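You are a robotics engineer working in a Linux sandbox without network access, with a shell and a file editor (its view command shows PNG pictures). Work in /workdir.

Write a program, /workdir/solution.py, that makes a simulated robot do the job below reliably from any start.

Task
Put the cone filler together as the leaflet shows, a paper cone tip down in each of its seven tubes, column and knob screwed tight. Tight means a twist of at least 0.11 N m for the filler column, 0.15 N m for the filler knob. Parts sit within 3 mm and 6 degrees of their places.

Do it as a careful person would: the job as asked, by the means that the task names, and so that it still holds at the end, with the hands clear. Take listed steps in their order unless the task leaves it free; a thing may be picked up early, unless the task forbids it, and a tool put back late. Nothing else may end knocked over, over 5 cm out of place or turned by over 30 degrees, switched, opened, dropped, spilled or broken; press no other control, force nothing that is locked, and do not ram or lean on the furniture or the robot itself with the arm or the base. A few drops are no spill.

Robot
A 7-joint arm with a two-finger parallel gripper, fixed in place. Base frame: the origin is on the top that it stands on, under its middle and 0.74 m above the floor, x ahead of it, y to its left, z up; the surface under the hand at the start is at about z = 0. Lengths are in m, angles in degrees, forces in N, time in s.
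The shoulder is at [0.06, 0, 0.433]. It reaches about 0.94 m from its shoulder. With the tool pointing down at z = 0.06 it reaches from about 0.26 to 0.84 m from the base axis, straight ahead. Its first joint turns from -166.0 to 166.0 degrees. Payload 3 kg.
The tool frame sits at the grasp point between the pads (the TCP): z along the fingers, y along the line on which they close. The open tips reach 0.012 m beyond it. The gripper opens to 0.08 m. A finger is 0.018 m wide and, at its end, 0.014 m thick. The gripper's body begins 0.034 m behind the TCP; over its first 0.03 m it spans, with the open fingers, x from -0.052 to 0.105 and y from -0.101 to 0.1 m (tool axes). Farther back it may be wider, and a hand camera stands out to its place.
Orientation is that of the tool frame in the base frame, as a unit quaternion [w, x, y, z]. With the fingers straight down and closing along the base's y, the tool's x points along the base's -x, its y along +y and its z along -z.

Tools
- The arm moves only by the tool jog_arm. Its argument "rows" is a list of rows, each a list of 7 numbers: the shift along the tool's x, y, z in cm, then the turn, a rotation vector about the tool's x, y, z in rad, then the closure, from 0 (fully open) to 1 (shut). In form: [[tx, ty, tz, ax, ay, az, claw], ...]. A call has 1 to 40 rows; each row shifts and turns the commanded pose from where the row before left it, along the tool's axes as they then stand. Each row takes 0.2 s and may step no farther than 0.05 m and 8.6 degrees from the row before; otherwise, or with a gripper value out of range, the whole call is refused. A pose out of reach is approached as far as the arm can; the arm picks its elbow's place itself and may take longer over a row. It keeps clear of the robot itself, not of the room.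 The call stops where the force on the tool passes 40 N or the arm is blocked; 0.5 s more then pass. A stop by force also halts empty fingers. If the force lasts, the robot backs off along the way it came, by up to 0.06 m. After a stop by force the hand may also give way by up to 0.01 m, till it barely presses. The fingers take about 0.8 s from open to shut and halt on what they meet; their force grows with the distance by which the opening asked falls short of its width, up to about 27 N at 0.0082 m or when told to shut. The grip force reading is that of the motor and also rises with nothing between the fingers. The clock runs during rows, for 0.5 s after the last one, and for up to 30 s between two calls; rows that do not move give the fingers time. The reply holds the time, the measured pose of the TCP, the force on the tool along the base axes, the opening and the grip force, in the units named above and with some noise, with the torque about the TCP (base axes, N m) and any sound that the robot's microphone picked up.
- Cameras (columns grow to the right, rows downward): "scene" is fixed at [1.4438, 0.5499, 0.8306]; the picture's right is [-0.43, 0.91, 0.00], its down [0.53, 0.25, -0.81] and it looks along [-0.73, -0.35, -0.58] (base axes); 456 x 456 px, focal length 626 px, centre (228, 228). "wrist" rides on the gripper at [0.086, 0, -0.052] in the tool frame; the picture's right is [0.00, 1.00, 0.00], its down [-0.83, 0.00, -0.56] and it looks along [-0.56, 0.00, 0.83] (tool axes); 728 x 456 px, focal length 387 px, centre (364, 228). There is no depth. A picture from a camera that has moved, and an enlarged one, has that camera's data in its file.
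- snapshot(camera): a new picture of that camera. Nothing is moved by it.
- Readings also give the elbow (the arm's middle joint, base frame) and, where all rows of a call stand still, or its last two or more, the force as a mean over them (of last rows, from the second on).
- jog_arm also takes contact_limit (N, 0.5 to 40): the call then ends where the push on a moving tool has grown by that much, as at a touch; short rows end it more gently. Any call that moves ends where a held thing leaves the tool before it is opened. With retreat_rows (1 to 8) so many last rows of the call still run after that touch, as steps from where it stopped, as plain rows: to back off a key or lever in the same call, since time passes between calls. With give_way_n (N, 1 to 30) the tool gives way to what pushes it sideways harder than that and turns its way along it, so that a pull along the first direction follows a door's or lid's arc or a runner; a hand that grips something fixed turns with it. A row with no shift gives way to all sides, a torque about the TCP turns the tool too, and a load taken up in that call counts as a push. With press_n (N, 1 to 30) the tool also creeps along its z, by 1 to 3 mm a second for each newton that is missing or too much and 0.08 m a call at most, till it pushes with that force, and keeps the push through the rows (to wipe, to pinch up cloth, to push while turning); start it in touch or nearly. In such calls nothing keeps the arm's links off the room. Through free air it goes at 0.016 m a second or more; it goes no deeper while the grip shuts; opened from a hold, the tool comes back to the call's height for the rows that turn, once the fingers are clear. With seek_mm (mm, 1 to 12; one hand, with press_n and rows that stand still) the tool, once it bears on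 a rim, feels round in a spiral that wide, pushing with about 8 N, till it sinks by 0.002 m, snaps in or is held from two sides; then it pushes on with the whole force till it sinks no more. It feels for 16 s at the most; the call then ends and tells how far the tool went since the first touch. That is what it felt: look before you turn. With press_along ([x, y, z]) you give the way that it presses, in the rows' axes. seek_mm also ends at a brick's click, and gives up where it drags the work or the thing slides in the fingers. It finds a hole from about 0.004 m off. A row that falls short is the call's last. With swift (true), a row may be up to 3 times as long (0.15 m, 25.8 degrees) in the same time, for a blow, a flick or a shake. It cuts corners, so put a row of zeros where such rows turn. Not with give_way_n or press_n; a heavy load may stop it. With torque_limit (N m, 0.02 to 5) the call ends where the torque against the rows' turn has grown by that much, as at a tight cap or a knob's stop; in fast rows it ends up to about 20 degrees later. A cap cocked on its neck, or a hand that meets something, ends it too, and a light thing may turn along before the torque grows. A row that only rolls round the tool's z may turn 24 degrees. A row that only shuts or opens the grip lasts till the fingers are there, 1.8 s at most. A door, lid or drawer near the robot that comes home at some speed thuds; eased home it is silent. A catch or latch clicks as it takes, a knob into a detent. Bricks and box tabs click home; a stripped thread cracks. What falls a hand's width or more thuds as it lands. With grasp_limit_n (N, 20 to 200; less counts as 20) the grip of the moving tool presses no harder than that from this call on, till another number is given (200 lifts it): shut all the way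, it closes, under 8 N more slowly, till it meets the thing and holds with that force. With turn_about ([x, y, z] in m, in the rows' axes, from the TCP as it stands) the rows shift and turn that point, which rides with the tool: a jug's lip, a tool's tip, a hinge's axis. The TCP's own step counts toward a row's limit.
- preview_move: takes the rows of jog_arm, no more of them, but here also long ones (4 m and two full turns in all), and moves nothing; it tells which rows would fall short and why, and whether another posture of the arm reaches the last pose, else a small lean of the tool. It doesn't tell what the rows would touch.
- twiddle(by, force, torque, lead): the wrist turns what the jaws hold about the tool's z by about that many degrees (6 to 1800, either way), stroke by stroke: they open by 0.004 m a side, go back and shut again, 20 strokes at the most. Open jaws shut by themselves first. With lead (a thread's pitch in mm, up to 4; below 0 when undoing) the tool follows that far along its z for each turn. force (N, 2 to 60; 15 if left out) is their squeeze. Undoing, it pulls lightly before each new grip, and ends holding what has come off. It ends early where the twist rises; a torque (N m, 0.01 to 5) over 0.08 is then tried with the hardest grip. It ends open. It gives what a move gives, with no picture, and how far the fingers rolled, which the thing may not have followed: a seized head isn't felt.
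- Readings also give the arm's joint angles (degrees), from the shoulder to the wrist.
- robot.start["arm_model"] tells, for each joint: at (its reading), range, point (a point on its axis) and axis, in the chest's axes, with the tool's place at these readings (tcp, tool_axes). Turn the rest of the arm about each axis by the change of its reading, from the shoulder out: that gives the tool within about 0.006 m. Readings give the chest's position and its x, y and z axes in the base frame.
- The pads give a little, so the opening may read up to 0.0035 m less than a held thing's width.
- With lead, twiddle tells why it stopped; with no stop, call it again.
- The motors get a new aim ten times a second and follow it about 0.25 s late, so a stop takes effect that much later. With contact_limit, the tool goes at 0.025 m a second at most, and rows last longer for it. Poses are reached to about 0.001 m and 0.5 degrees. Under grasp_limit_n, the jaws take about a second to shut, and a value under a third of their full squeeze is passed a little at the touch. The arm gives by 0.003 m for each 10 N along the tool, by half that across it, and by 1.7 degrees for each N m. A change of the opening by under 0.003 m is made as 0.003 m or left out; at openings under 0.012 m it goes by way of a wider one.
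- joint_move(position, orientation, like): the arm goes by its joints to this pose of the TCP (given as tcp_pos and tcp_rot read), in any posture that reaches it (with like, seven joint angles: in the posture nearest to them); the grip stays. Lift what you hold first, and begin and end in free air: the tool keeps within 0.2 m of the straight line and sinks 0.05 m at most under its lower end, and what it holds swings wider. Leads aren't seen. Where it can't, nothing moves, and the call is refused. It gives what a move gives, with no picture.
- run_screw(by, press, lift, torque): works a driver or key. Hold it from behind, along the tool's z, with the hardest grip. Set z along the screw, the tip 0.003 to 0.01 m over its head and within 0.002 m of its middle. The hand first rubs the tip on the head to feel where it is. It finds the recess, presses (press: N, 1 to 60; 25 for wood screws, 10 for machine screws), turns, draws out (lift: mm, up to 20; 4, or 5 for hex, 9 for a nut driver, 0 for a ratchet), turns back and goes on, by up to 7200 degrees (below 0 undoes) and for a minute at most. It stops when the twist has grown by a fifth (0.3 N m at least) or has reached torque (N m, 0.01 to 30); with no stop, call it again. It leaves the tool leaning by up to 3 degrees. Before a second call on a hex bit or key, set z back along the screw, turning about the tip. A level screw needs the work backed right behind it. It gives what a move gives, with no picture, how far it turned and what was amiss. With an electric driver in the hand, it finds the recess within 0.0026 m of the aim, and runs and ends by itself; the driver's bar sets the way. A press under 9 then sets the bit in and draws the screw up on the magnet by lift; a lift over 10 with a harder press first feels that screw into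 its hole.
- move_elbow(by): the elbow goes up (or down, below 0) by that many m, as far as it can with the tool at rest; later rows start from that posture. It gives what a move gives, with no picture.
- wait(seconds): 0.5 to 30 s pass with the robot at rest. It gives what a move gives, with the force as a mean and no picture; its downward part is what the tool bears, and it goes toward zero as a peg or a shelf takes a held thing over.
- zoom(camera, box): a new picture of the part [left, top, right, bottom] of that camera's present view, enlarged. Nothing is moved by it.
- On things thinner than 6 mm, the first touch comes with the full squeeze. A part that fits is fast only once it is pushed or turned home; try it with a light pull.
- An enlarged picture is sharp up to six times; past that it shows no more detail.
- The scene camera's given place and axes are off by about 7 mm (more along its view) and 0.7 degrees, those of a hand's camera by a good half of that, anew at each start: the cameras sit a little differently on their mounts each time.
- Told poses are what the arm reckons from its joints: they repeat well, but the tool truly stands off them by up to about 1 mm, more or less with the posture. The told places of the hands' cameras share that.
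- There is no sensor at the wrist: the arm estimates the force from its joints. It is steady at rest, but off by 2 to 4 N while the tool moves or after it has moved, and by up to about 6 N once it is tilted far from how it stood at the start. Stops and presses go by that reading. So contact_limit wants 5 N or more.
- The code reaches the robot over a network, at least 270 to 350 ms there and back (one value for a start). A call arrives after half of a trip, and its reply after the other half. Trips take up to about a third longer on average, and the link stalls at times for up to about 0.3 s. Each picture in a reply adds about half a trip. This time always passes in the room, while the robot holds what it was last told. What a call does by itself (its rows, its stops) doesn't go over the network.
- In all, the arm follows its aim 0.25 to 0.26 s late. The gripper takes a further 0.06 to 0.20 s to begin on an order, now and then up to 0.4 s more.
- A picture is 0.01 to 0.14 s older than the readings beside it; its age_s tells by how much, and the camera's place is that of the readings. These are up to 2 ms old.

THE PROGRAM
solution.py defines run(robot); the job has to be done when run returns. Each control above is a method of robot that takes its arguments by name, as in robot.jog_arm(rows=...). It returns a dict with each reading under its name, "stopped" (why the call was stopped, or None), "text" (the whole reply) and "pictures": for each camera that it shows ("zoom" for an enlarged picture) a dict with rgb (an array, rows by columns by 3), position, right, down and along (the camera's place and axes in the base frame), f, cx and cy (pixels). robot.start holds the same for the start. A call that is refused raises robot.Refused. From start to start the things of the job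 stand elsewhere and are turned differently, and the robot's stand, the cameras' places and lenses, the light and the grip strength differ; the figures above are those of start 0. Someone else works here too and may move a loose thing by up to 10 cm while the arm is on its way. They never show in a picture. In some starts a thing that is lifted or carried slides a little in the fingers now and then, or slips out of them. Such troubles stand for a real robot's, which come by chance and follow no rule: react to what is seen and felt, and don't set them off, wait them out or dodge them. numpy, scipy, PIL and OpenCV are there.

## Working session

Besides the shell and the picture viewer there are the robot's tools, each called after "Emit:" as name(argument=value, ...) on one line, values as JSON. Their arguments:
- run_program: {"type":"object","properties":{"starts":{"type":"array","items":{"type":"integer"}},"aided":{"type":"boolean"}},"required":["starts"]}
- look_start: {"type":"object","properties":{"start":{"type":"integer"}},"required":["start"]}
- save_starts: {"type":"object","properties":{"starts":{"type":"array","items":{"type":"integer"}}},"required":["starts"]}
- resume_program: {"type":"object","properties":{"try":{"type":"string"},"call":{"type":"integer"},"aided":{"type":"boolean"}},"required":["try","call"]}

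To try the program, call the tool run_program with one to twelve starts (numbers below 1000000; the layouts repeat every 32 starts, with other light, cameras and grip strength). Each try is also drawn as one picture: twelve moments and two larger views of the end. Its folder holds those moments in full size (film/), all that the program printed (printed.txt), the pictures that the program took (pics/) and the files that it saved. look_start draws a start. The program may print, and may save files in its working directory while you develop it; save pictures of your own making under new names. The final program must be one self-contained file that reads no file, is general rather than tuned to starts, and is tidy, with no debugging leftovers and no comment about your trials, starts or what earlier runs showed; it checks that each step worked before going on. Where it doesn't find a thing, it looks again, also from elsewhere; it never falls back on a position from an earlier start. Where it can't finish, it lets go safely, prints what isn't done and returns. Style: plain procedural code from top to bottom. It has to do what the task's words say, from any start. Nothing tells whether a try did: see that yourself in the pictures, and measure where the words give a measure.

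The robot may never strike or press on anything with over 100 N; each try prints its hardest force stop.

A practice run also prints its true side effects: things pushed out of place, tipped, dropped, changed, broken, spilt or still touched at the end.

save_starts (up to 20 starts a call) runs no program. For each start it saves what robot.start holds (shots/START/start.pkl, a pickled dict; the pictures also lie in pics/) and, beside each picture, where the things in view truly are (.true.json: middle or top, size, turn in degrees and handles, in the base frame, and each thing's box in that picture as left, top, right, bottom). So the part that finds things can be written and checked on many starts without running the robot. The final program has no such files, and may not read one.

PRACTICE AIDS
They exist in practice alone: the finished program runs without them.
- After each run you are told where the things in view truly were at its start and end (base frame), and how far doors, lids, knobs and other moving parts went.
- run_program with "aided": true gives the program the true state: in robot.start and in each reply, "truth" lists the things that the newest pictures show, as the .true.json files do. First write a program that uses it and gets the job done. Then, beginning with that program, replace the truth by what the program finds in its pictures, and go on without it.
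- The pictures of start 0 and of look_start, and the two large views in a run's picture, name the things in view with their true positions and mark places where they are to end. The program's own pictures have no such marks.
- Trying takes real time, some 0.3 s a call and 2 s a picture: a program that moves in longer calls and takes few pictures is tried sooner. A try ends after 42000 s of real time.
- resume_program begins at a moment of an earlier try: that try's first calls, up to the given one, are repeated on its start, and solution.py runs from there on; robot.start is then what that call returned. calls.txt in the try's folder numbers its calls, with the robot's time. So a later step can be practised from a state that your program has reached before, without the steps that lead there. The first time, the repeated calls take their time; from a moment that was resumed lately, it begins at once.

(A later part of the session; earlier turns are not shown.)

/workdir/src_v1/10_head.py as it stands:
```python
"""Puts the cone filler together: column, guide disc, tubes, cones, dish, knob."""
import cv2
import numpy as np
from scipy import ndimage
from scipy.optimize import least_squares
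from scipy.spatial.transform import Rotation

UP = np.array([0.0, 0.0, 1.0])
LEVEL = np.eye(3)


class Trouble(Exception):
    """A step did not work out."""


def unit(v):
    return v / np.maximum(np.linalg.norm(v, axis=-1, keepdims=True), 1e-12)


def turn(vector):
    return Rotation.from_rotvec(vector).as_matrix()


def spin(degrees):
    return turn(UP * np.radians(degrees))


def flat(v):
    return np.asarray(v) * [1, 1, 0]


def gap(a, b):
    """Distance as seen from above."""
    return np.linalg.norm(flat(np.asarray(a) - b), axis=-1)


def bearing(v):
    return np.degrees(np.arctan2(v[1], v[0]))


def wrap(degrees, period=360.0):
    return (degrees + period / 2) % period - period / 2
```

View /workdir/tmp/m.png

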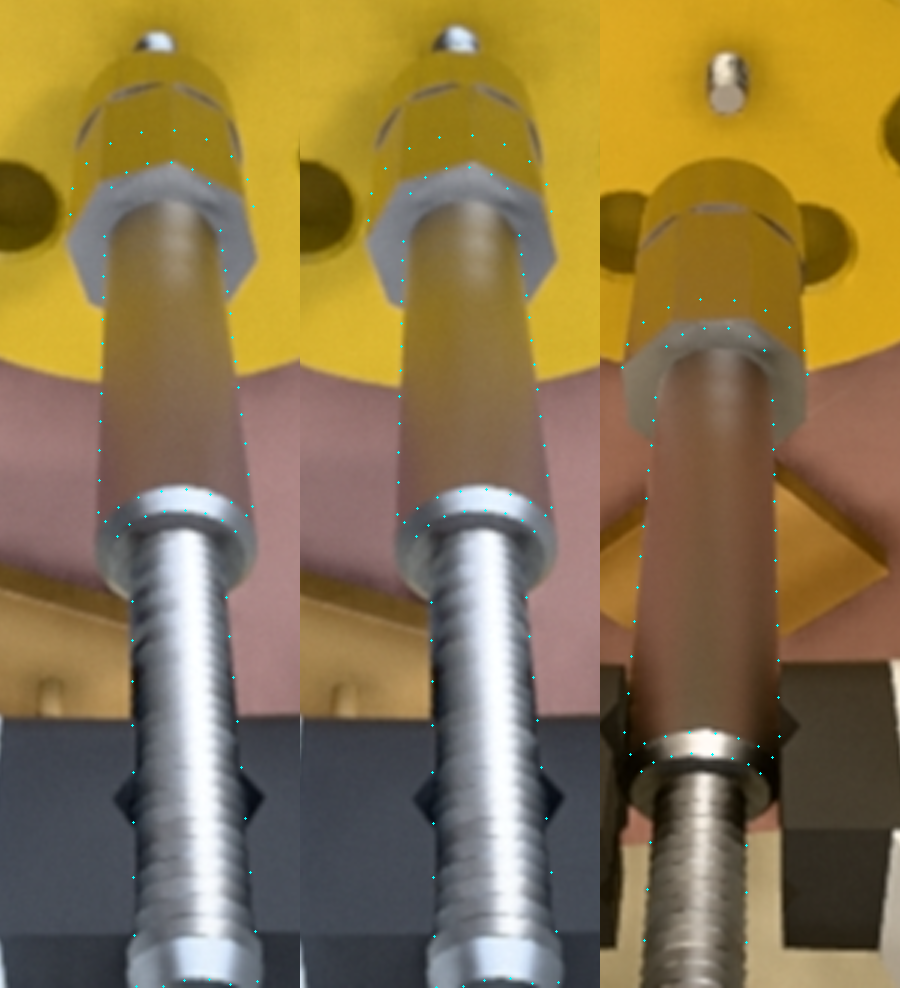

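```bash
cd /workdir; ls; wc -l src/*.py; cat src/10_head.py src/20_shapes.py
```

```text
dev
pics
runs
shots
solution.py
src
src_v1
src_v2
start0
tmp
   45 src/10_head.py
   52 src/20_shapes.py
  156 src/30_vision.py
  106 src/40_arm.py
   84 src/45_room.py
  155 src/50_motion.py
   87 src/60_survey.py
  107 src/70_work.py
  148 src/75_pick.py
  223 src/80_place.py
   28 src/90_run.py
 1191 total
"""Puts the cone filler together: column, guide disc, tubes, cones, dish, knob."""
import itertools

import cv2
import numpy as np
from scipy import ndimage
from scipy.optimize import least_squares
from scipy.spatial.transform import Rotation

UP = np.array([0.0, 0.0, 1.0])
LEVEL = np.eye(3)


class Trouble(Exception):
    """A step did not work out."""


def unit(v):
    return v / np.maximum(np.linalg.norm(v, axis=-1, keepdims=True), 1e-12)


def turn(vector):
    return Rotation.from_rotvec(vector).as_matrix()


def spin(degrees):
    return turn(UP * np.radians(degrees))


def flat(v):
    return np.asarray(v) * [1, 1, 0]


def gap(a, b):
    """Distance as seen from above."""
    return np.linalg.norm(flat(np.asarray(a) - b), axis=-1)


def bearing(v):
    return np.degrees(np.arctan2(v[1], v[0]))


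def wrap(degrees, period=360.0):
    return (degrees + period / 2) % period - period / 2


# ---------------------------------------------------------------- the parts' shapes
# Every part is round. Its origin is the middle of its foot and its z is its axis. An outline is
# a table of edge points: place and tangent in a frame whose x faces the camera, and the offset
# of the hole that the point belongs to.

RING, PITCH = 0.043, 360 / 7
HOLES = np.array([spin(PITCH * k) @ [RING, 0, 0] for k in range(7)])
BASE_TOP = 0.022


def circle(z, radius, count, arc=(0, 360), offset=(0, 0, 0)):
    a = np.radians(arc[0] + (np.arange(count) + 0.5) / count * (arc[1] - arc[0]))
    c, s, o = np.cos(a), np.sin(a), np.zeros(count)
    return np.c_[radius * c, radius * s, o + z, -s, c, o, np.tile(offset, (count, 1))]


def holes(z, radius, count, arc=(0, 360)):
    return np.vstack([circle(z, radius, count, arc, hole) for hole in HOLES])


def flanks(low, high, low_radius, high_radius, count):
    z, r, o = np.linspace(low, high, count), np.linspace(low_radius, high_radius, count), np.zeros(count)
    slope = (high_radius - low_radius) / (high - low)
    return np.vstack([np.c_[o, side * r, z, o, o + side * slope, o + 1, o, o, o] for side in (-1, 1)])


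OUTLINE = {
    'base': np.vstack([circle(0.0208, 0.075, 40), holes(BASE_TOP, 0.0116, 12), holes(0.0202, 0.0101, 12)]),
    'disc': np.vstack([circle(0.004, 0.062, 24, (90, 270)), circle(0.0, 0.062, 16, (-80, 80)),
                       holes(0.0027, 0.0103, 6, (-75, 75)), holes(0.0, 0.0103, 6, (105, 255)),
                       circle(0.022, 0.0074, 12)]),
    'dish': np.vstack([circle(0.02, 0.0645, 24), circle(0.02, 0.06, 24), circle(0.026, 0.0043, 16),
                       circle(0.026, 0.015, 16), holes(0.010, 0.0091, 8), holes(0.008, 0.0071, 8)]),
    'knob': np.vstack([circle(0.023, 0.0157, 30, (70, 290)), circle(0.025, 0.0137, 20),
                       circle(0.0, 0.011, 6, (-40, 40))]),
    'column': np.vstack([circle(0.13, 0.003, 12), circle(0.1288, 0.004, 8, (90, 270)),
                         flanks(0.099, 0.126, 0.004, 0.004, 8), flanks(0.045, 0.089, 0.007, 0.007, 12),
                         circle(0.093, 0.007, 8, (-70, 70)), circle(0.0942, 0.0058, 8, (-70, 70)),
                         circle(0.04, 0.0114, 10, (-100, 100)), circle(0.04, 0.007, 6, (-70, 70))]),
    'tube': np.vstack([circle(0.105, 0.0097, 28), circle(0.105, 0.0076, 12), circle(0.104, 0.0066, 12),
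                       flanks(0.06, 0.1, 0.0097, 0.0097, 6)]),
    'cone': np.vstack([circle(0.109, 0.0055, 28), flanks(0.06, 0.103, 0.0046, 0.0059, 8)]),
}
# In the hand, slim parts show their whole length, with the floor of a tube and the filter of a cone.
HELD_OUTLINE = {
    **OUTLINE,
    'tube': np.vstack([circle(0.105, 0.0096, 28), circle(0.105, 0.0075, 20), flanks(0.012, 0.07, 0.0093, 0.0093, 7),
                       circle(0.001, 0.0094, 16, (-70, 70)), circle(0.0097, 0.0093, 8, (-45, 45))]),
    'cone': np.vstack([circle(0.109, 0.0056, 32), flanks(0.003, 0.08, 0.0029, 0.0053, 12),
                       circle(0.0, 0.0029, 12, (-70, 70)), circle(0.026, 0.0037, 12, (-70, 70))]),
}
```

```bash
cd /workdir; cat src/30_vision.py
```

```text
# ---------------------------------------------------------------- pictures

def make_view(picture, eye, axes, blind=()):
    """A picture with its camera and a field that holds the direction of its edges.

    blind lists clouds of points: what lies behind them in the picture is left out.
    """
    smooth = cv2.GaussianBlur(np.sqrt(picture['rgb'].astype(np.float32) + 4), (0, 0), 0.9)
    gx, gy = cv2.Sobel(smooth, cv2.CV_32F, 1, 0) / 8, cv2.Sobel(smooth, cv2.CV_32F, 0, 1) / 8
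    xx, yy, xy = (gx * gx).sum(2), (gy * gy).sum(2), (gx * gy).sum(2)
    grain = float(np.sqrt(np.percentile(xx + yy, 40)))
    field = np.dstack([xx - yy, 2 * xy]) / (xx + yy + (0.08 + 2.5 * grain) ** 2)[..., None]
    view = {'rgb': picture['rgb'], 'smooth': smooth, 'field': field.astype(np.float32), 'grain': grain,
            'eye': eye, 'axes': axes, 'f': picture['f'], 'cx': picture['cx'], 'cy': picture['cy'],
            'blind': blind, 'clear': np.pad(np.ones(np.array(xx.shape) - 4, np.float32), 2)}
    for cloud in blind:
        cv2.fillConvexPoly(view['clear'], cv2.convexHull(np.clip(project(view, cloud), -9000, 9000).astype(np.int32)), 0)
    return view


def told_axes(picture):
    return Rotation.from_matrix(np.array([picture['right'], picture['down'], picture['along']]).T).as_matrix()


def project(view, points):
    local = (points - view['eye']) @ view['axes']
    return local[..., :2] / np.maximum(local[..., 2:], 1e-3) * view['f'] + [view['cx'] - 0.5, view['cy'] - 0.5]


def sample(image, pixels):
    pixels = np.clip(pixels, -10, 10000).astype(np.float32)
    return cv2.remap(image, pixels[..., 0], pixels[..., 1], cv2.INTER_LINEAR, borderMode=cv2.BORDER_REPLICATE)


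def inside(view, pixels):
    return sample(view['clear'], pixels).reshape(pixels.shape[:-1]) > 0.99


def trace(view, outline, places, frame):
    """Pixels and edge normals of an outline, for the part standing at each of these places."""
    axis = frame[:, 2]
    front = view['eye'] - places
    front = front - np.outer(front @ axis, axis)
    facing = np.stack([unit(front), np.cross(axis, unit(front)), np.broadcast_to(axis, front.shape)], 1)
    sine = np.minimum(abs(outline[:, 1] * outline[:, 5]) / (np.linalg.norm(front, axis=1)[:, None] + 1e-9), 0.6)
    widened = outline[:, :3] * np.stack([1 + 0 * sine, (1 - sine ** 2) ** -0.5, 1 + 0 * sine], -1)
    points = places[:, None] + widened @ facing + outline[:, 6:] @ frame.T
    pixels = project(view, points)
    tangents = unit(project(view, points + outline[:, 3:6] @ facing * 1e-4) - pixels)
    return pixels, tangents[..., ::-1] * [1, -1]


def match(views, outline, places, frame=LEVEL):
    """How well the pictures' edges agree with the outline at each place: about 0 (not) to 1."""
    places = np.atleast_2d(places)
    total, weight = np.zeros(len(places)), np.zeros(len(places))
    for view in views:
        for first in range(0, len(places), 4000):
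            batch = slice(first, first + 4000)
            pixels, n = trace(view, outline, places[batch], frame)
            field, seen = sample(view['field'], pixels), inside(view, pixels)
            agree = field[..., 0] * (n[..., 0] ** 2 - n[..., 1] ** 2) + field[..., 1] * 2 * n[..., 0] * n[..., 1]
            total[batch] += (agree * seen).mean(1)
            weight[batch] += seen.mean(1)
    return total / np.maximum(weight, 0.6 * len(views))


def grid(middle, reach, step):
    ticks = np.arange(-round(reach / step), round(reach / step) + 1) * step
    x, y = np.meshgrid(ticks, ticks, indexing='ij')
    return np.stack([x, y, 0 * x], -1) + middle


def search(views, outline, places, frame=LEVEL):
    """The best of these places, with the best turn of a ring of holes: score, place, frame."""
    places, in_hole = places.reshape(-1, 3), outline[:, 6:].any(1)
    best = (-1.0, places[0], frame)
    if in_hole.any():
        places = places[np.argsort(-match(views, outline[~in_hole], places, frame))[:60]]
    for angle in np.arange(0, PITCH, PITCH / 17) if in_hole.any() else [0]:
        scores = match(views, outline, places, frame @ spin(angle))
        if scores.max() > best[0]:
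            best = (scores.max(), places[scores.argmax()], frame @ spin(angle))
    return best


def nearest_edges(view, pixels, normals, reach):
    """For each pixel, the strongest edge nearby along its normal, and whether there is one."""
    steps = np.arange(-reach - 1, reach + 1.01, 0.5)
    profile = sample(view['smooth'], pixels[:, None] + normals[:, None] * steps[:, None])
    slope, steps = np.linalg.norm(profile[:, 2:] - profile[:, :-2], axis=2), steps[1:-1]
    slope = ndimage.gaussian_filter1d(slope, 1.0, axis=1, mode='nearest')
    middle = slope[:, 1:-1]
    peak = (middle >= slope[:, :-2]) & (middle > slope[:, 2:]) & (middle > 0.05 + 1.5 * view['grain'])
    merit = np.where(peak, np.sqrt(middle) * np.exp(-(steps[1:-1] / reach) ** 2), 0)
    rows, k = np.arange(len(pixels)), merit.argmax(1) + 1
    a, b, c = slope[rows, k - 1], slope[rows, k], slope[rows, k + 1]
    shift = steps[k] + np.clip(0.25 * (a - c) / np.minimum(a - 2 * b + c, -1e-6), -0.25, 0.25)
    return pixels + normals * shift[:, None], (merit.max(1) > 0) & inside(view, pixels)


def fit_edges(scene, guess, spread, reaches=(4, 2.5, 1.5, 1.5)):
    """Adjusts numbers until the outlines that scene(numbers) lists lie on the pictures' edges.

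    scene gives (view, outline, place, frame) entries; spread is how far off each guess may be.
    Returns the numbers and the share of the outlines' points that found their edge.
    """
    guess, spread = np.array(guess, float), np.array(spread, float)

    def traces(scaled):
        return [(view, *(part[0] for part in trace(view, outline, place[None], frame)))
                for view, outline, place, frame in scene(guess + scaled * spread)]

    def misses(scaled):
        return np.concatenate([((pixels - edge) * normals).sum(1)[found] for (_, pixels, _), (normals, edge, found)
                               in zip(traces(scaled), targets)])

    def tempered(scaled):
        miss = misses(scaled) * 3 / reach
        return np.r_[np.sign(miss) * np.sqrt(np.log1p(miss ** 2)) * reach / 3, scaled * 0.5]

    scaled = np.zeros(len(guess))
    for reach in reaches:
        targets = [(normals, *nearest_edges(view, pixels, normals, reach)) for view, pixels, normals in traces(scaled)]
        scaled = least_squares(tempered, scaled, max_nfev=12).x
    shown = sum(inside(view, pixels).sum() for view, pixels, _ in traces(scaled))
    return guess + scaled * spread, (abs(misses(scaled)) < 1.0).sum() / max(shown, 1)


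def refine(views, outline, place, frame=LEVEL, height_spread=3e-4):
    """An upright part's place and turn, from a near guess: share of edges found, place, frame."""
    numbers, share = fit_edges(lambda v: [(view, outline, v[:3], frame @ spin(v[3])) for view in views],
                               [*place, 0], [0.003, 0.003, height_spread, 3])
    return share, numbers[:3], frame @ spin(numbers[3])


def shrink(view, place, grain):
    """The view reduced so that a pixel spans about this length at the place."""
    scale = np.linalg.norm(place - view['eye']) / view['f'] / grain
    if scale > 0.85:
        return view
    rgb = cv2.resize(view['rgb'], None, fx=scale, fy=scale, interpolation=cv2.INTER_AREA)
    lens = {name: view[name] * scale for name in ('f', 'cx', 'cy')}
    return make_view({'rgb': rgb, **lens}, view['eye'], view['axes'], view['blind'])


def locate(views, outline, guess, reach, height_spread=3e-4):
    """Finds an upright part within reach of a guess: score, place, frame."""
    grain = 0.001 if abs(outline[:, :2]).max() > 0.03 else 0.0005
    coarse = [shrink(view, guess + UP * outline[:, 2].max(), grain) for view in views]
    _, place, frame = search(coarse, outline, grid(guess, reach, 1.5 * grain))
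    _, place, frame = refine(coarse, outline, place, frame, height_spread)
    _, place, frame = refine(views, outline, place, frame, height_spread)
    return match(coarse, outline, place, frame)[0], place, frame
```

```bash
cd /workdir; cat src/40_arm.py src/45_room.py src/50_motion.py
```

```text
# ---------------------------------------------------------------- the arm
# A stance is [x, y, z, heading, lean]: the hand camera faces the heading, and a lean turns the
# hand about the jaws' line so that the camera rises.

SHOULDER = np.array([0.06, 0.0, 0.433])
UPPER_ARM, ELBOW, FOREARM, WRIST, HAND = 0.316, 0.0825, 0.384, 0.088, 0.207
JOINT_RANGE = np.array([[-164, 164], [-99, 99], [-164, 164], [6, 174], [-164, 164], [-33, 179], [-209, 119]])
CAMERA_PLACE = np.array([0.086, 0.0, -0.052])
CAMERA_AXES = turn([0, np.radians(-34.25), 0]) @ spin(90)


def tip(degrees):
    return turn([0, np.radians(degrees), 0])


def tool_axes(stance):
    return spin(stance[3]) @ tip(180 + stance[4])


def stance_of(place, axes):
    return np.array([*place, bearing(axes[:, 1]) - 90, np.degrees(np.arctan2(axes[2, 0], -axes[2, 2]))])


def forward(q):
    """The tool's place and axes at these joint angles."""
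    upper = spin(q[0]) @ tip(q[1]) @ spin(q[2])
    fore = upper @ tip(q[3])
    hand = fore @ spin(q[4]) @ tip(q[5])
    place = SHOULDER + upper @ [ELBOW, 0, UPPER_ARM] + fore @ [-ELBOW, 0, FOREARM] + hand @ [-WRIST, 0, HAND]
    return place, hand @ spin(q[6])


def postures(stance):
    """The joint angles that reach a stance, and how awkward each set of them is."""
    def dot(a, b):
        return (a * b).sum(-1)

    def angle(axis, a, b):
        return np.arctan2(dot(axis, np.cross(a, b)), dot(a, b))

    x, y, z = tool_axes(stance).T
    q7, bend, side = (a.ravel() for a in np.meshgrid(np.radians(np.arange(-204, 115, 3)), [-1, 1], [-1, 1]))
    offset = np.outer(np.sin(q7), y) - np.outer(np.cos(q7), x)
    wrist = stance[:3] - HAND * z - WRIST * offset - SHOULDER
    first, second = np.hypot(UPPER_ARM, ELBOW), np.hypot(FOREARM, ELBOW)
    with np.errstate(invalid='ignore'):
        q4 = np.arccos((dot(wrist, wrist) - first ** 2 - second ** 2) / (2 * first * second))
        q4 += np.arctan2(ELBOW, UPPER_ARM) + np.arctan2(ELBOW, FOREARM)
        along = UPPER_ARM * np.cos(q4) + ELBOW * np.sin(q4) + FOREARM
        q6 = np.arctan2(dot(wrist, offset), wrist @ z) + bend * np.arccos(along / np.hypot(wrist @ z, dot(wrist, offset)))
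        fore = np.outer(np.cos(q6), z) + np.sin(q6)[:, None] * offset
        hinge = unit(np.cross(wrist, fore))
        upper = np.cos(q4)[:, None] * fore - np.sin(q4)[:, None] * np.cross(hinge, fore)
        q1 = np.arctan2(side * upper[:, 1], side * upper[:, 0])
        q3 = angle(upper, np.c_[-np.sin(q1), np.cos(q1), 0 * q1], hinge)
        q5 = angle(fore, hinge, np.cross(offset, z))
        q = np.degrees(np.c_[q1, side * np.arccos(upper[:, 2]), q3, q4, q5, q6, q7])
    room = np.minimum(q - JOINT_RANGE[:, 0], JOINT_RANGE[:, 1] - q)
    fine = (room > 1.5).all(1) & (gap(wrist, 0) > 0.15) & (upper[:, 2] > 0.02)
    strain = ((hinge[:, 2] / 0.5) ** 2 + (q[:, 2] / 90) ** 2 + (q[:, 4] / 55) ** 2 + np.exp(-room / 4).sum(1) * 3
              + np.exp((34 - q[:, 3]) / 6) + np.exp((q[:, 3] - 167) / 2.5) + np.exp((0.17 - gap(wrist, 0)) / 0.015))
    return q[fine], strain[fine]


def least_strain(stance):
    return postures(stance)[1].min(initial=np.inf)


def route(stances, start=None):
    """The smoothest run of postures through stances: its cost, and the joint angles."""
    layers = [postures(stance) for stance in stances]
    if start is not None:
        layers[0] = (np.array([start], float), np.zeros(1))
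    if not all(len(q) for q, _ in layers):
        return np.inf, None
    cost, links = layers[0][1], []
    for (before, _), (after, strain) in zip(layers, layers[1:]):
        total = cost + (((after[:, None] - before) / 20) ** 2).sum(2)
        links.append(total.argmin(1))
        cost = total.min(1) + (strain + (after[:, 2] / 45) ** 2) * (3 if after is layers[-1][0] else 0.3)
    chosen = [cost.argmin()]
    for link in links[::-1]:
        chosen.append(link[chosen[-1]])
    return cost.min(), np.array([q[k] for (q, _), k in zip(layers, chosen[::-1])])


def between(a, b):
    count = max(1, int(np.ceil(max(np.linalg.norm((b - a)[:3]) / 0.04, abs(b - a)[3:].max() / 15))))
    return list(np.linspace(a, b, count + 1)[1:])


def way_up(stance, height):
    """Stances that lead straight up, and toward easier reach only where the arm needs it."""
    path = [np.array(stance, float)]
    while path[-1][2] < height - 0.005:
        step = path[-1].copy()
        step[2] = min(height, step[2] + 0.03)
        outward = flat(step[:3] - SHOULDER)
        allowed = max(4, least_strain(path[-1]) - 0.5)
        for _ in range(8):
            if least_strain(step) <= allowed:
                break
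            step[:3] += 0.01 * unit(outward) * np.sign(0.5 - np.linalg.norm(outward))
        path.append(step)
    return path


# ---------------------------------------------------------------- room for the hand

# Radius and height of the cylinders that make up each part, and of the holder round a slim one.
BULK = {'base': [(0.075, BASE_TOP)], 'disc': [(0.062, 0.004), (0.015, 0.022)],
        'dish': [(0.0645, 0.02), (0.015, 0.026)], 'knob': [(0.016, 0.025)],
        'column': [(0.012, 0.04), (0.007, 0.093), (0.004, 0.13)], 'tube': [(0.0095, 0.105)], 'cone': [(0.006, 0.109)]}
HOLDER = (0.04, 0.028)
SLIM = ('column', 'tube', 'cone')
# Boxes in the tool's frame, as least and most x, y (mirrored) and z.
HAND_BOXES = np.array([[[-0.024, 0, -0.05], [0.024, 0.102, -0.034]], [[-0.033, 0, -0.11], [0.033, 0.102, -0.045]],
                       [[-0.053, 0, -0.11], [0, 0.024, -0.034]], [[0, 0, -0.11], [0.11, 0.065, -0.036]],
                       [[-0.06, 0, -0.26], [0.06, 0.06, -0.1]]])
FINGER_BOXES = np.array([[[-0.009, 0, -0.004], [0.009, 0.015, 0.012]], [[-0.0105, 0, -0.034], [0.0105, 0.026, -0.004]]])


def pillar(place, radius, top):
    """Points on an upright cylinder that reaches from the table to a height."""
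    rings = [(z, radius) for z in np.arange(top, 0, -0.012)] + [(top, r) for r in np.arange(radius - 0.012, 0, -0.012)]
    return np.vstack([circle(z, r, max(8, int(r * 700)))[:, :3] for z, r in rings]) + flat(place)


def robot_stand():
    x, y, z = np.meshgrid(np.arange(-0.2, 0.151, 0.014), np.arange(-0.14, 0.21, 0.014), [0.02, 0.06, 0.1])
    return np.vstack([np.c_[x.ravel(), y.ravel(), z.ravel()], pillar(SHOULDER, 0.075, 0.5)])


def obstacles(job, but=()):
    """Points on all that stands about, but for some parts."""
    points = [job['fixed']]
    for part in job['parts']:
        if part['state'] != 'held' and not any(part is other for other in but):
            points += [pillar(part['place'], radius, part['place'][2] + height) for radius, height in BULK[part['kind']]]
        if part['kind'] in SLIM and part['state'] == 'loose':
            points.append(pillar(part['place'], *HOLDER))
    return np.vstack(points)


def around(points, place):
    return points[gap(points, place) < 0.3]


def box_gap(points, boxes):
    beyond = np.maximum(boxes[:, None, 0] - points, points - boxes[:, None, 1])
    return (np.linalg.norm(np.maximum(beyond, 0), axis=2) + np.minimum(beyond.max(2), 0)).min(initial=1.0)


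def hand_room(place, axes, opening, points):
    """How far the hand's body, and how far the fingers, are from the points and the table."""
    local = (points - place) @ axes
    local[:, 1] = abs(local[:, 1])
    lowest = place[2] + (HAND_BOXES * axes[2]).min(1).sum(1).min()
    return min(box_gap(local, HAND_BOXES), lowest), box_gap(local, FINGER_BOXES + [0, opening / 2, 0])


def crowding(stance, opening, points):
    """A cost that soars as the hand, the fingers or the wrist come near the points or the table."""
    q, strain = postures(stance)
    if not len(q):
        return np.inf
    axes, roll = tool_axes(stance), np.radians(q[strain.argmin(), 6])
    wrist = stance[:3] + axes @ [WRIST * np.cos(roll), -WRIST * np.sin(roll), -HAND]
    hand, fingers = hand_room(stance[:3], axes, opening, points)
    hand = min(hand, wrist[2] - 0.075, np.linalg.norm(points - wrist, axis=1).min(initial=1.0) - 0.075)
    return strain.min() + sum(3 * np.exp(-room / 0.012) + 30 * np.exp(-room / 0.002) for room in (hand, fingers))


def leeway(job, place, axes, points):
    """How far the hand at a pose, with what it holds, is from the points."""
    points = points[np.linalg.norm(points - place, axis=1) < 0.25]
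    room = min(hand_room(place, axes, job['reply']['gripper_width'], points))
    if job['held']:
        foot, frame = held_pose(job, (place, axes))
        local, bulk = (points - foot) @ frame, BULK[job['held']['kind']]
        beyond = np.maximum([gap(local, 0) - bulk[0][0], np.maximum(-local[:, 2], local[:, 2] - bulk[-1][1])], 0)
        room = min(room, np.hypot(*beyond).min(initial=1.0))
    return room


def held_pose(job, tool=None):
    """Place and frame of the part in the hand."""
    place, axes = tool or (job['place'], job['axes'])
    return place + axes @ job['held']['offset'], axes @ job['held']['turn']


# ---------------------------------------------------------------- moving
# The job's state is one dict: the robot, its last readings, its aim, and all that was found.

CRUISE_HEIGHT = 0.185


def take_readings(job, reply, aim=None):
    """Notes a reply. The aim is kept where the arm got there, else it is where the arm is."""
    w, x, y, z = reply['tcp_rot']
    job['reply'] = reply
    job['place'], job['axes'] = np.array(reply['tcp_pos'], float), Rotation.from_quat([x, y, z, w]).as_matrix()
    arrived = (aim is not None and not reply['stopped'] and np.linalg.norm(aim[0] - job['place']) < 0.003
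               and Rotation.from_matrix(aim[1].T @ job['axes']).magnitude() < 0.03)
    job['aim'] = aim if arrived else (job['place'], job['axes'])
    if job['held'] and ('left the tool' in str(reply['stopped']) or reply['gripper_width'] < 0.002):
        lose(job)
    return arrived


def lose(job):
    part, job['held'] = job['held'], None
    job['parts'] = [other for other in job['parts'] if other is not part]
    raise Trouble(f"the {part['kind']} slipped out of the fingers")


def move(job, place, axes=None, step=0.03, **options):
    """Goes straight to a pose; tells whether it got there."""
    start, start_axes = job['aim']
    axes = start_axes if axes is None else axes
    twist = Rotation.from_matrix(start_axes.T @ axes).as_rotvec()
    count = int(np.clip(np.ceil(max(np.linalg.norm(place - start) / step, np.linalg.norm(twist) / 0.13)), 1, 40))
    rows = [[*((start_axes @ turn(twist * k / count)).T @ (place - start) * 100 / count), *(twist / count), job['claw']]
            for k in range(count)]
    return take_readings(job, job['robot'].jog_arm(rows=np.array(rows).tolist(), **options), (np.array(place), axes))


def rise(job, height):
    return move(job, job['aim'][0] + UP * height, step=0.015)


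def set_jaws(job, opening, **options):
    """Drives the jaws to an opening; returns the one that they reached."""
    job['claw'] = float(np.clip(1 - opening / 0.08, 0, 1))
    take_readings(job, job['robot'].jog_arm(rows=[[0] * 6 + [job['claw']]], **options), job['aim'])
    return job['reply']['gripper_width']


def way_to(job, goal, height, points):
    """Stances and joint angles up to a height (or higher, to clear the points), across, and down to the goal."""
    start, best = stance_of(*job['aim']), (np.inf, None, None)
    near = start[3] + wrap(goal[3] - start[3])
    for extra in (0, 0.05, 0.1, 0.16):
        if best[0] < extra * 200:
            break
        up = way_up(start, height + extra)
        for heading in (near, near - np.copysign(360, near - start[3])):
            down = way_up([*goal[:3], heading, goal[4]], height + extra)[::-1]
            middle = (up[-1] + down[0]) / 2
            outward = flat(middle[:3] - SHOULDER)
            middle[:3] += unit(outward) * max(0, 0.42 - np.linalg.norm(outward))
            for across in (between(up[-1], down[0]), between(up[-1], middle) + between(middle, down[0])):
                path = up + across + down[1:]
                cost, q = route(path, job['reply']['joint angles'])
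                cost += extra * 200
                if cost < best[0]:
                    rooms = np.array([leeway(job, s[:3], tool_axes(s), points) for s in path])
                    cost += (100 * np.exp(-np.maximum(rooms[1:-1], -0.01) / 0.006)).sum()
                if cost < best[0]:
                    best = (cost, path, q)
    log('way', round(best[0], 1), best[1] and round(max(s[2] for s in best[1]), 3), best[1] and mm(min(leeway(job, s[:3], tool_axes(s), points) for s in best[1])))
    return best[1:]


def follow(job, path, joints, points):
    """Runs along a route by joint moves, each as long as stays close to it or well clear of the points."""
    def is_safe(a, b):
        for k in range(a + 1, b):
            place, axes = forward(joints[a] + (k - a) / (b - a) * (joints[b] - joints[a]))
            end = place + 0.1 * axes[:, 2]
            line = np.array([s[:3] + 0.1 * tool_axes(s)[:, 2] for s in np.linspace(path[k - 1], path[k + 1], 9)])
            astray = np.linalg.norm(line - end, axis=1).min()
            if astray > 0.006 and (astray > 0.08 or end[2] < line[:, 2].min() - 0.015 or place[2] < CRUISE_HEIGHT - 0.02
                                   or leeway(job, place, axes, points) < 0.02):
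                return False
        return True

    at, farthest = 0, len(path) - 1
    while at < len(path) - 1:
        to = next(k for k in range(farthest, at, -1) if is_safe(at, k))
        place, axes = path[to][:3], tool_axes(path[to])
        try:
            reply = job['robot'].joint_move(position=place.tolist(), like=joints[to].tolist(),
                                            orientation=np.roll(Rotation.from_matrix(axes).as_quat(), 1).tolist())
            arrived = take_readings(job, reply, (place, axes))
        except job['robot'].Refused:
            if to > at + 1:
                farthest = (at + to) // 2
                continue
            arrived = move(job, place, axes)
        if not arrived or abs(joints[to] - job['reply']['joint angles']).max() > 40:
            return arrived and to == len(path) - 1
        at, farthest = to, len(path) - 1
    return True


def travel(job, goal, height=None):
    """Goes to a stance by way of a height, with a new plan if the arm leaves the first; tells whether it got there."""
    if height is None:
        height = CRUISE_HEIGHT + (np.linalg.norm(job['held']['offset']) if job['held'] else 0.015)
    points = obstacles(job)
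    for _ in range(2 if least_strain(goal) < np.inf else 0):
        path, joints = way_to(job, goal, height, points)
        if path is None or follow(job, path, joints, points):
            return path is not None
    return False


def camera_pose(place, axes, mount):
    """Where the hand camera is; mount is its shift and turn from the told seat."""
    return place + axes @ (CAMERA_PLACE + mount[:3]), axes @ turn(mount[3:]) @ CAMERA_AXES


def facing(target, heading, lean, distance):
    """The stance in which the hand camera has the target in its middle."""
    axes = tool_axes([0, 0, 0, heading, lean])
    return np.array([*(target - axes @ (CAMERA_AXES[:, 2] * distance + CAMERA_PLACE)), heading, lean])


def look(job, at=None, enlarge=1.0):
    """A hand camera view, enlarged about a point if one is given. It is blind behind the fingers."""
    if at is None:
        picture = job['robot'].snapshot(camera='wrist')['pictures']['wrist']
    else:
        lens = job['robot'].start['pictures']['wrist']
        half = np.array([lens['cx'], lens['cy']])
        eye, axes = camera_pose(job['place'], job['axes'], job['mount'])
        middle = project({**lens, 'eye': eye, 'axes': axes}, at)
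        middle = np.clip(middle, half / enlarge, 2 * half - half / enlarge)
        box = np.r_[middle - half / enlarge, middle + half / enlarge]
        picture = job['robot'].zoom(camera='wrist', box=box.tolist())['pictures']['zoom']
    place, axes = job['place'], told_axes(picture) @ CAMERA_AXES.T
    corners = np.array([corner for box in FINGER_BOXES for corner in itertools.product(*box.T)])
    corners[:, 1] += job['reply']['gripper_width'] / 2 + 0.001
    fingers = [place + (corners * [1, side, 1]) @ axes.T for side in (-1, 1)]
    return {**make_view(picture, *camera_pose(place, axes, job['mount']), fingers), 'tool': (place, axes)}


def past_held(job, view):
    """The view, also blind behind the part in the hand."""
    foot, frame = held_pose(job, view['tool'])
    bulk = BULK[job['held']['kind']]
    hull = np.vstack([circle(z, radius + 0.001, 24)[:, :3] for radius, top in bulk for z in (0, top)])
    return make_view(view, view['eye'], view['axes'], view['blind'] + [foot + hull @ frame.T])
```

```bash
cd /workdir; cat src/60_survey.py src/70_work.py
```

```text
# ---------------------------------------------------------------- finding things

# For each part: the colour that gives it away, at which height and over which radius, the share
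# of that patch which must show it, and the height at which the part's foot starts out.
LOOKS = {'base': ('yellow', 0.022, 0.07, 0.5, 0.0), 'disc': ('black', 0.004, 0.06, 0.35, 0.0),
         'dish': ('green', 0.015, 0.06, 0.5, 0.0), 'knob': ('black', 0.02, 0.012, 0.5, 0.0),
         'column': ('yellow', 0.015, 0.028, 0.3, 0.01), 'tube': ('yellow', 0.022, 0.02, 0.2, 0.006),
         'cone': ('yellow', 0.022, 0.02, 0.2, 0.006)}


def remount(view, mount):
    eye, axes = camera_pose(*view['tool'], mount)
    return {**view, 'eye': eye, 'axes': axes}


def solve_mount(views, base):
    """The hand camera's true seat, from views of the base taken all round the tool's axis."""
    def misses(numbers):
        mount = numbers[:6] * spread
        seen = [remount(view, mount) for view, _ in sights]
        return np.concatenate([(view['eye'] + view['axes'] @ local - [*numbers[6:], 0]) / local[2] * [500, 500, 300]
                               for view, (_, local) in zip(seen, sights)] + [numbers[:6]])

    spread, mount = np.array([0.003] * 3 + [0.006] * 3), np.zeros(6)
    for reach in (0.02, 0.004):
        sights = []
        for view in (remount(view, mount) for view in views):
            score, place, _ = locate([view], OUTLINE['base'], base, reach, 0.005)
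            if score > 0.55:
                sights.append((view, (place - view['eye']) @ view['axes']))
        if len(sights) < 6:
            return None
        fit = least_squares(misses, [0] * 6 + [*base[:2]], loss='soft_l1', f_scale=2)
        mount, base = fit.x[:6] * spread, np.array([*fit.x[6:], 0])
        if abs(fit.fun).max() > 12:
            return None
    return mount, base


def colour_mask(view, colour):
    """Where the picture shows the table, yellow (as the base and wood are), green or black."""
    r, g, b = np.moveaxis(cv2.GaussianBlur(view['rgb'], (0, 0), 1).astype(np.float32) + 4, -1, 0)
    light = np.percentile(view['rgb'].max(2), 70)
    table = (r > 1.12 * g) & (r - g > 1.15 * (g - b)) & (r > 0.25 * light)
    masks = {'table': table, 'green': g > 1.15 * r,
             'yellow': (b < 0.68 * g) & (g > 0.58 * r) & (g < 1.05 * r) & ~table,
             'black': (np.maximum(np.maximum(r, g), b) < 0.5 * light) & (r < 1.25 * g)}
    return masks[colour].astype(np.float32)


def colour_share(views, colour, cells):
    """For each cell, the share of the views in which it shows this colour."""
    total, count = 0, 1e-6
    for view in views:
        pixels = project(view, cells)
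        seen = inside(view, pixels)
        total, count = total + sample(colour_mask(view, colour), pixels) * seen, count + seen
    return total / count


def round_patch(radius, step):
    patch = (gap(grid(0, radius, step), 0) <= radius).astype(np.float32)
    return patch / patch.sum()


def spot(views, kind, middle, reach, count=1):
    """The likeliest places of such parts about a middle: a list of score, place, frame."""
    colour, height, radius, least, foot = LOOKS[kind]
    outline, cells = OUTLINE[kind], grid(flat(middle), reach, 0.004)
    share = cv2.filter2D(colour_share(views, colour, cells + UP * height), -1, round_patch(radius, 0.004))
    places = (cells[share > least][:, None] + grid(UP * foot, 0.0013, 0.0013).reshape(-1, 3)).reshape(-1, 3)
    coarse = [shrink(view, middle, 0.001) for view in views]
    scores, found = match(coarse, outline[~outline[:, 6:].any(1)][::2], places), []
    while len(found) < count + 3 and len(places):
        best = places[scores.argmax()]
        found.append(search(coarse, outline, grid(best, 0.002, 0.0007)))
        apart = gap(places, best) > 0.022
        places, scores = places[apart], scores[apart]
    return sorted(found, key=lambda entry: -entry[0])


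def spot_cones(views, middle, reach, count):
    """As spot, but passes over tubes, whose rims look much like those of cones."""
    return [(score, place, frame) for score, place, frame in spot(views, 'cone', middle, reach, count + 10)
            if search(views, OUTLINE['tube'], grid(place, 0.003, 0.001))[0] < score - 0.1]


def clutter(views, middle, parts):
    """Points on whatever else covers the table, taken to rise from its edge as steeply as the leaflet."""
    cells = grid(flat(middle), 0.6, 0.01)
    bare = ndimage.binary_opening(colour_share(views, 'table', cells) > 0.1, np.ones((3, 3)))
    if not bare.any():
        raise Trouble('the table was not made out')
    corners = cv2.convexHull(np.argwhere(bare)[:, ::-1].astype(np.int32))
    covered = (cv2.fillConvexPoly(np.zeros(bare.shape, np.uint8), corners, 1) > 0) & ~bare
    for part in parts:
        covered &= gap(cells, part['place']) > 0.015 + (HOLDER if part['kind'] in SLIM else BULK[part['kind']][0])[0]
    heights = np.minimum(ndimage.distance_transform_edt(ndimage.binary_opening(covered, np.ones((3, 3)))) * 0.02, 0.26)
    return (cells + heights[..., None] * UP)[heights > 0]


# ---------------------------------------------------------------- looking the table over

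COUNT = {'disc': 1, 'dish': 1, 'tube': 7, 'cone': 7, 'knob': 1, 'column': 1}
LIKELY = {'disc': 0.6, 'dish': 0.55, 'tube': 0.42, 'cone': 0.42, 'knob': 0.7, 'column': 0.35}


def scene_view(picture):
    return make_view(picture, np.array(picture['position'], float), told_axes(picture))


def overviews(job, middle):
    """Views from high above that cover the table about a middle."""
    out = unit(flat(middle - SHOULDER))
    views = []
    for ahead, aside, heading, lean in ((0.2, 0.08, 0, 15), (0.02, -0.08, 0, 28), (0.02, 0.1, 180, 34), (-0.12, -0.05, 180, 18)):
        target = flat(middle) + ahead * out + aside * np.cross(UP, out)
        if travel(job, facing(target, bearing(out) + heading, lean, 0.58), 0.33):
            views.append(look(job))
    return views


def closer_views(job, target, distance, count=2):
    """Views of a target from well apart, as far as the arm can take them."""
    points, radial, views, taken = obstacles(job), bearing(target - SHOULDER), [], []
    stances = [facing(target, radial + heading, lean, distance) for heading in range(-180, 180, 20) for lean in (10, 25, 40)]
    costs = [crowding(s, 0.08, around(points, s[:3])) + abs(s[4] - 25) / 8 for s in stances]
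    for stance in (stances[k] for k in np.argsort(costs) if costs[k] < 25):
        if len(views) < count and all(abs(wrap(stance[3] - other)) > 50 for other in taken) and travel(job, stance):
            views.append(look(job))
            taken.append(stance[3])
    return views


def calibrate(job, base):
    """Circles over the base to learn how the hand camera sits; returns the views."""
    views, radial = [], bearing(base - SHOULDER)
    for height, enlarge, headings in ((0.125, 1.0, (180, 90, 0, -90)), (0.23, 1.7, (-90, 0, 90, 180))):
        for heading in headings:
            if travel(job, np.array([*base[:2], height, radial + heading, 0]), height if views else 0.28):
                views.append(look(job, base + UP * BASE_TOP, enlarge))
    solved = solve_mount(views, base)
    if solved is None:
        raise Trouble('the hand camera could not be calibrated')
    job['mount'] = solved[0]
    return [remount(view, job['mount']) for view in views]


def parts_of(job, kind, state):
    return [part for part in job['parts'] if part['kind'] == kind and part['state'] == state]


def note_loose(job, views, kind, middle, reach):
    """Lists anew those parts of a kind that stand about loose."""
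    job['parts'] = [part for part in job['parts'] if part['kind'] != kind or part['state'] != 'loose']
    count = COUNT[kind] - sum(part['kind'] == kind for part in job['parts'])
    if count:
        found = spot_cones(views, middle, reach, count) if kind == 'cone' else spot(views, kind, middle, reach, count + 3)
        found = [entry for entry in found if all(gap(entry[1], part['place']) > BULK[part['kind']][0][0] + 0.02
                                                 for part in job['parts'] if part['state'] != 'held')]
        log(kind, [round(float(e[0]), 2) for e in found], [mm(e[1][:2]) for e in found[:count]])
        job['parts'] += [{'kind': kind, 'place': place, 'frame': frame, 'state': 'loose'}
                         for score, place, frame in found[:count] if score > LIKELY[kind]]


def take_stock(job, views, more=()):
    """Lists the loose parts and the clutter, with a closer look at the racks."""
    base = job['base']['place']
    job['parts'] = [part for part in job['parts'] if part['state'] != 'loose']
    for kind in COUNT:
        note_loose(job, views, kind, base, 0.5)
    job['fixed'] = np.vstack([clutter([*views, *more], base, job['parts']), robot_stand()])
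    for kind in ('tube', 'cone'):
        if parts_of(job, kind, 'loose'):
            rack = np.median([part['place'] for part in parts_of(job, kind, 'loose')], axis=0)
            note_loose(job, closer_views(job, rack + UP * 0.07, 0.33) or views, kind, rack, 0.16)
    job['fixed'] = np.vstack([clutter([*views, *more], base, job['parts']), robot_stand()])


def survey(job):
    """Finds the base, calibrates the hand camera on it, and finds all else."""
    scene = scene_view(job['robot'].snapshot(camera='scene')['pictures']['scene'])
    found = spot([scene], 'base', SHOULDER, 0.75)
    views = overviews(job, found[0][1] if found else job['place'])
    found = sorted((entry for view in views for entry in spot([view], 'base', SHOULDER, 0.75)), key=lambda entry: -entry[0])
    if not found or found[0][0] < 0.5:
        raise Trouble('the base was not found')
    close = calibrate(job, found[0][1])
    _, place, frame = locate(close, OUTLINE['base'], found[0][1], 0.025)
    job['base'] = {'kind': 'base', 'place': place, 'frame': frame, 'state': 'set'}
    job['parts'] = [job['base']]
    take_stock(job, [remount(view, job['mount']) for view in views], close + [scene])
```

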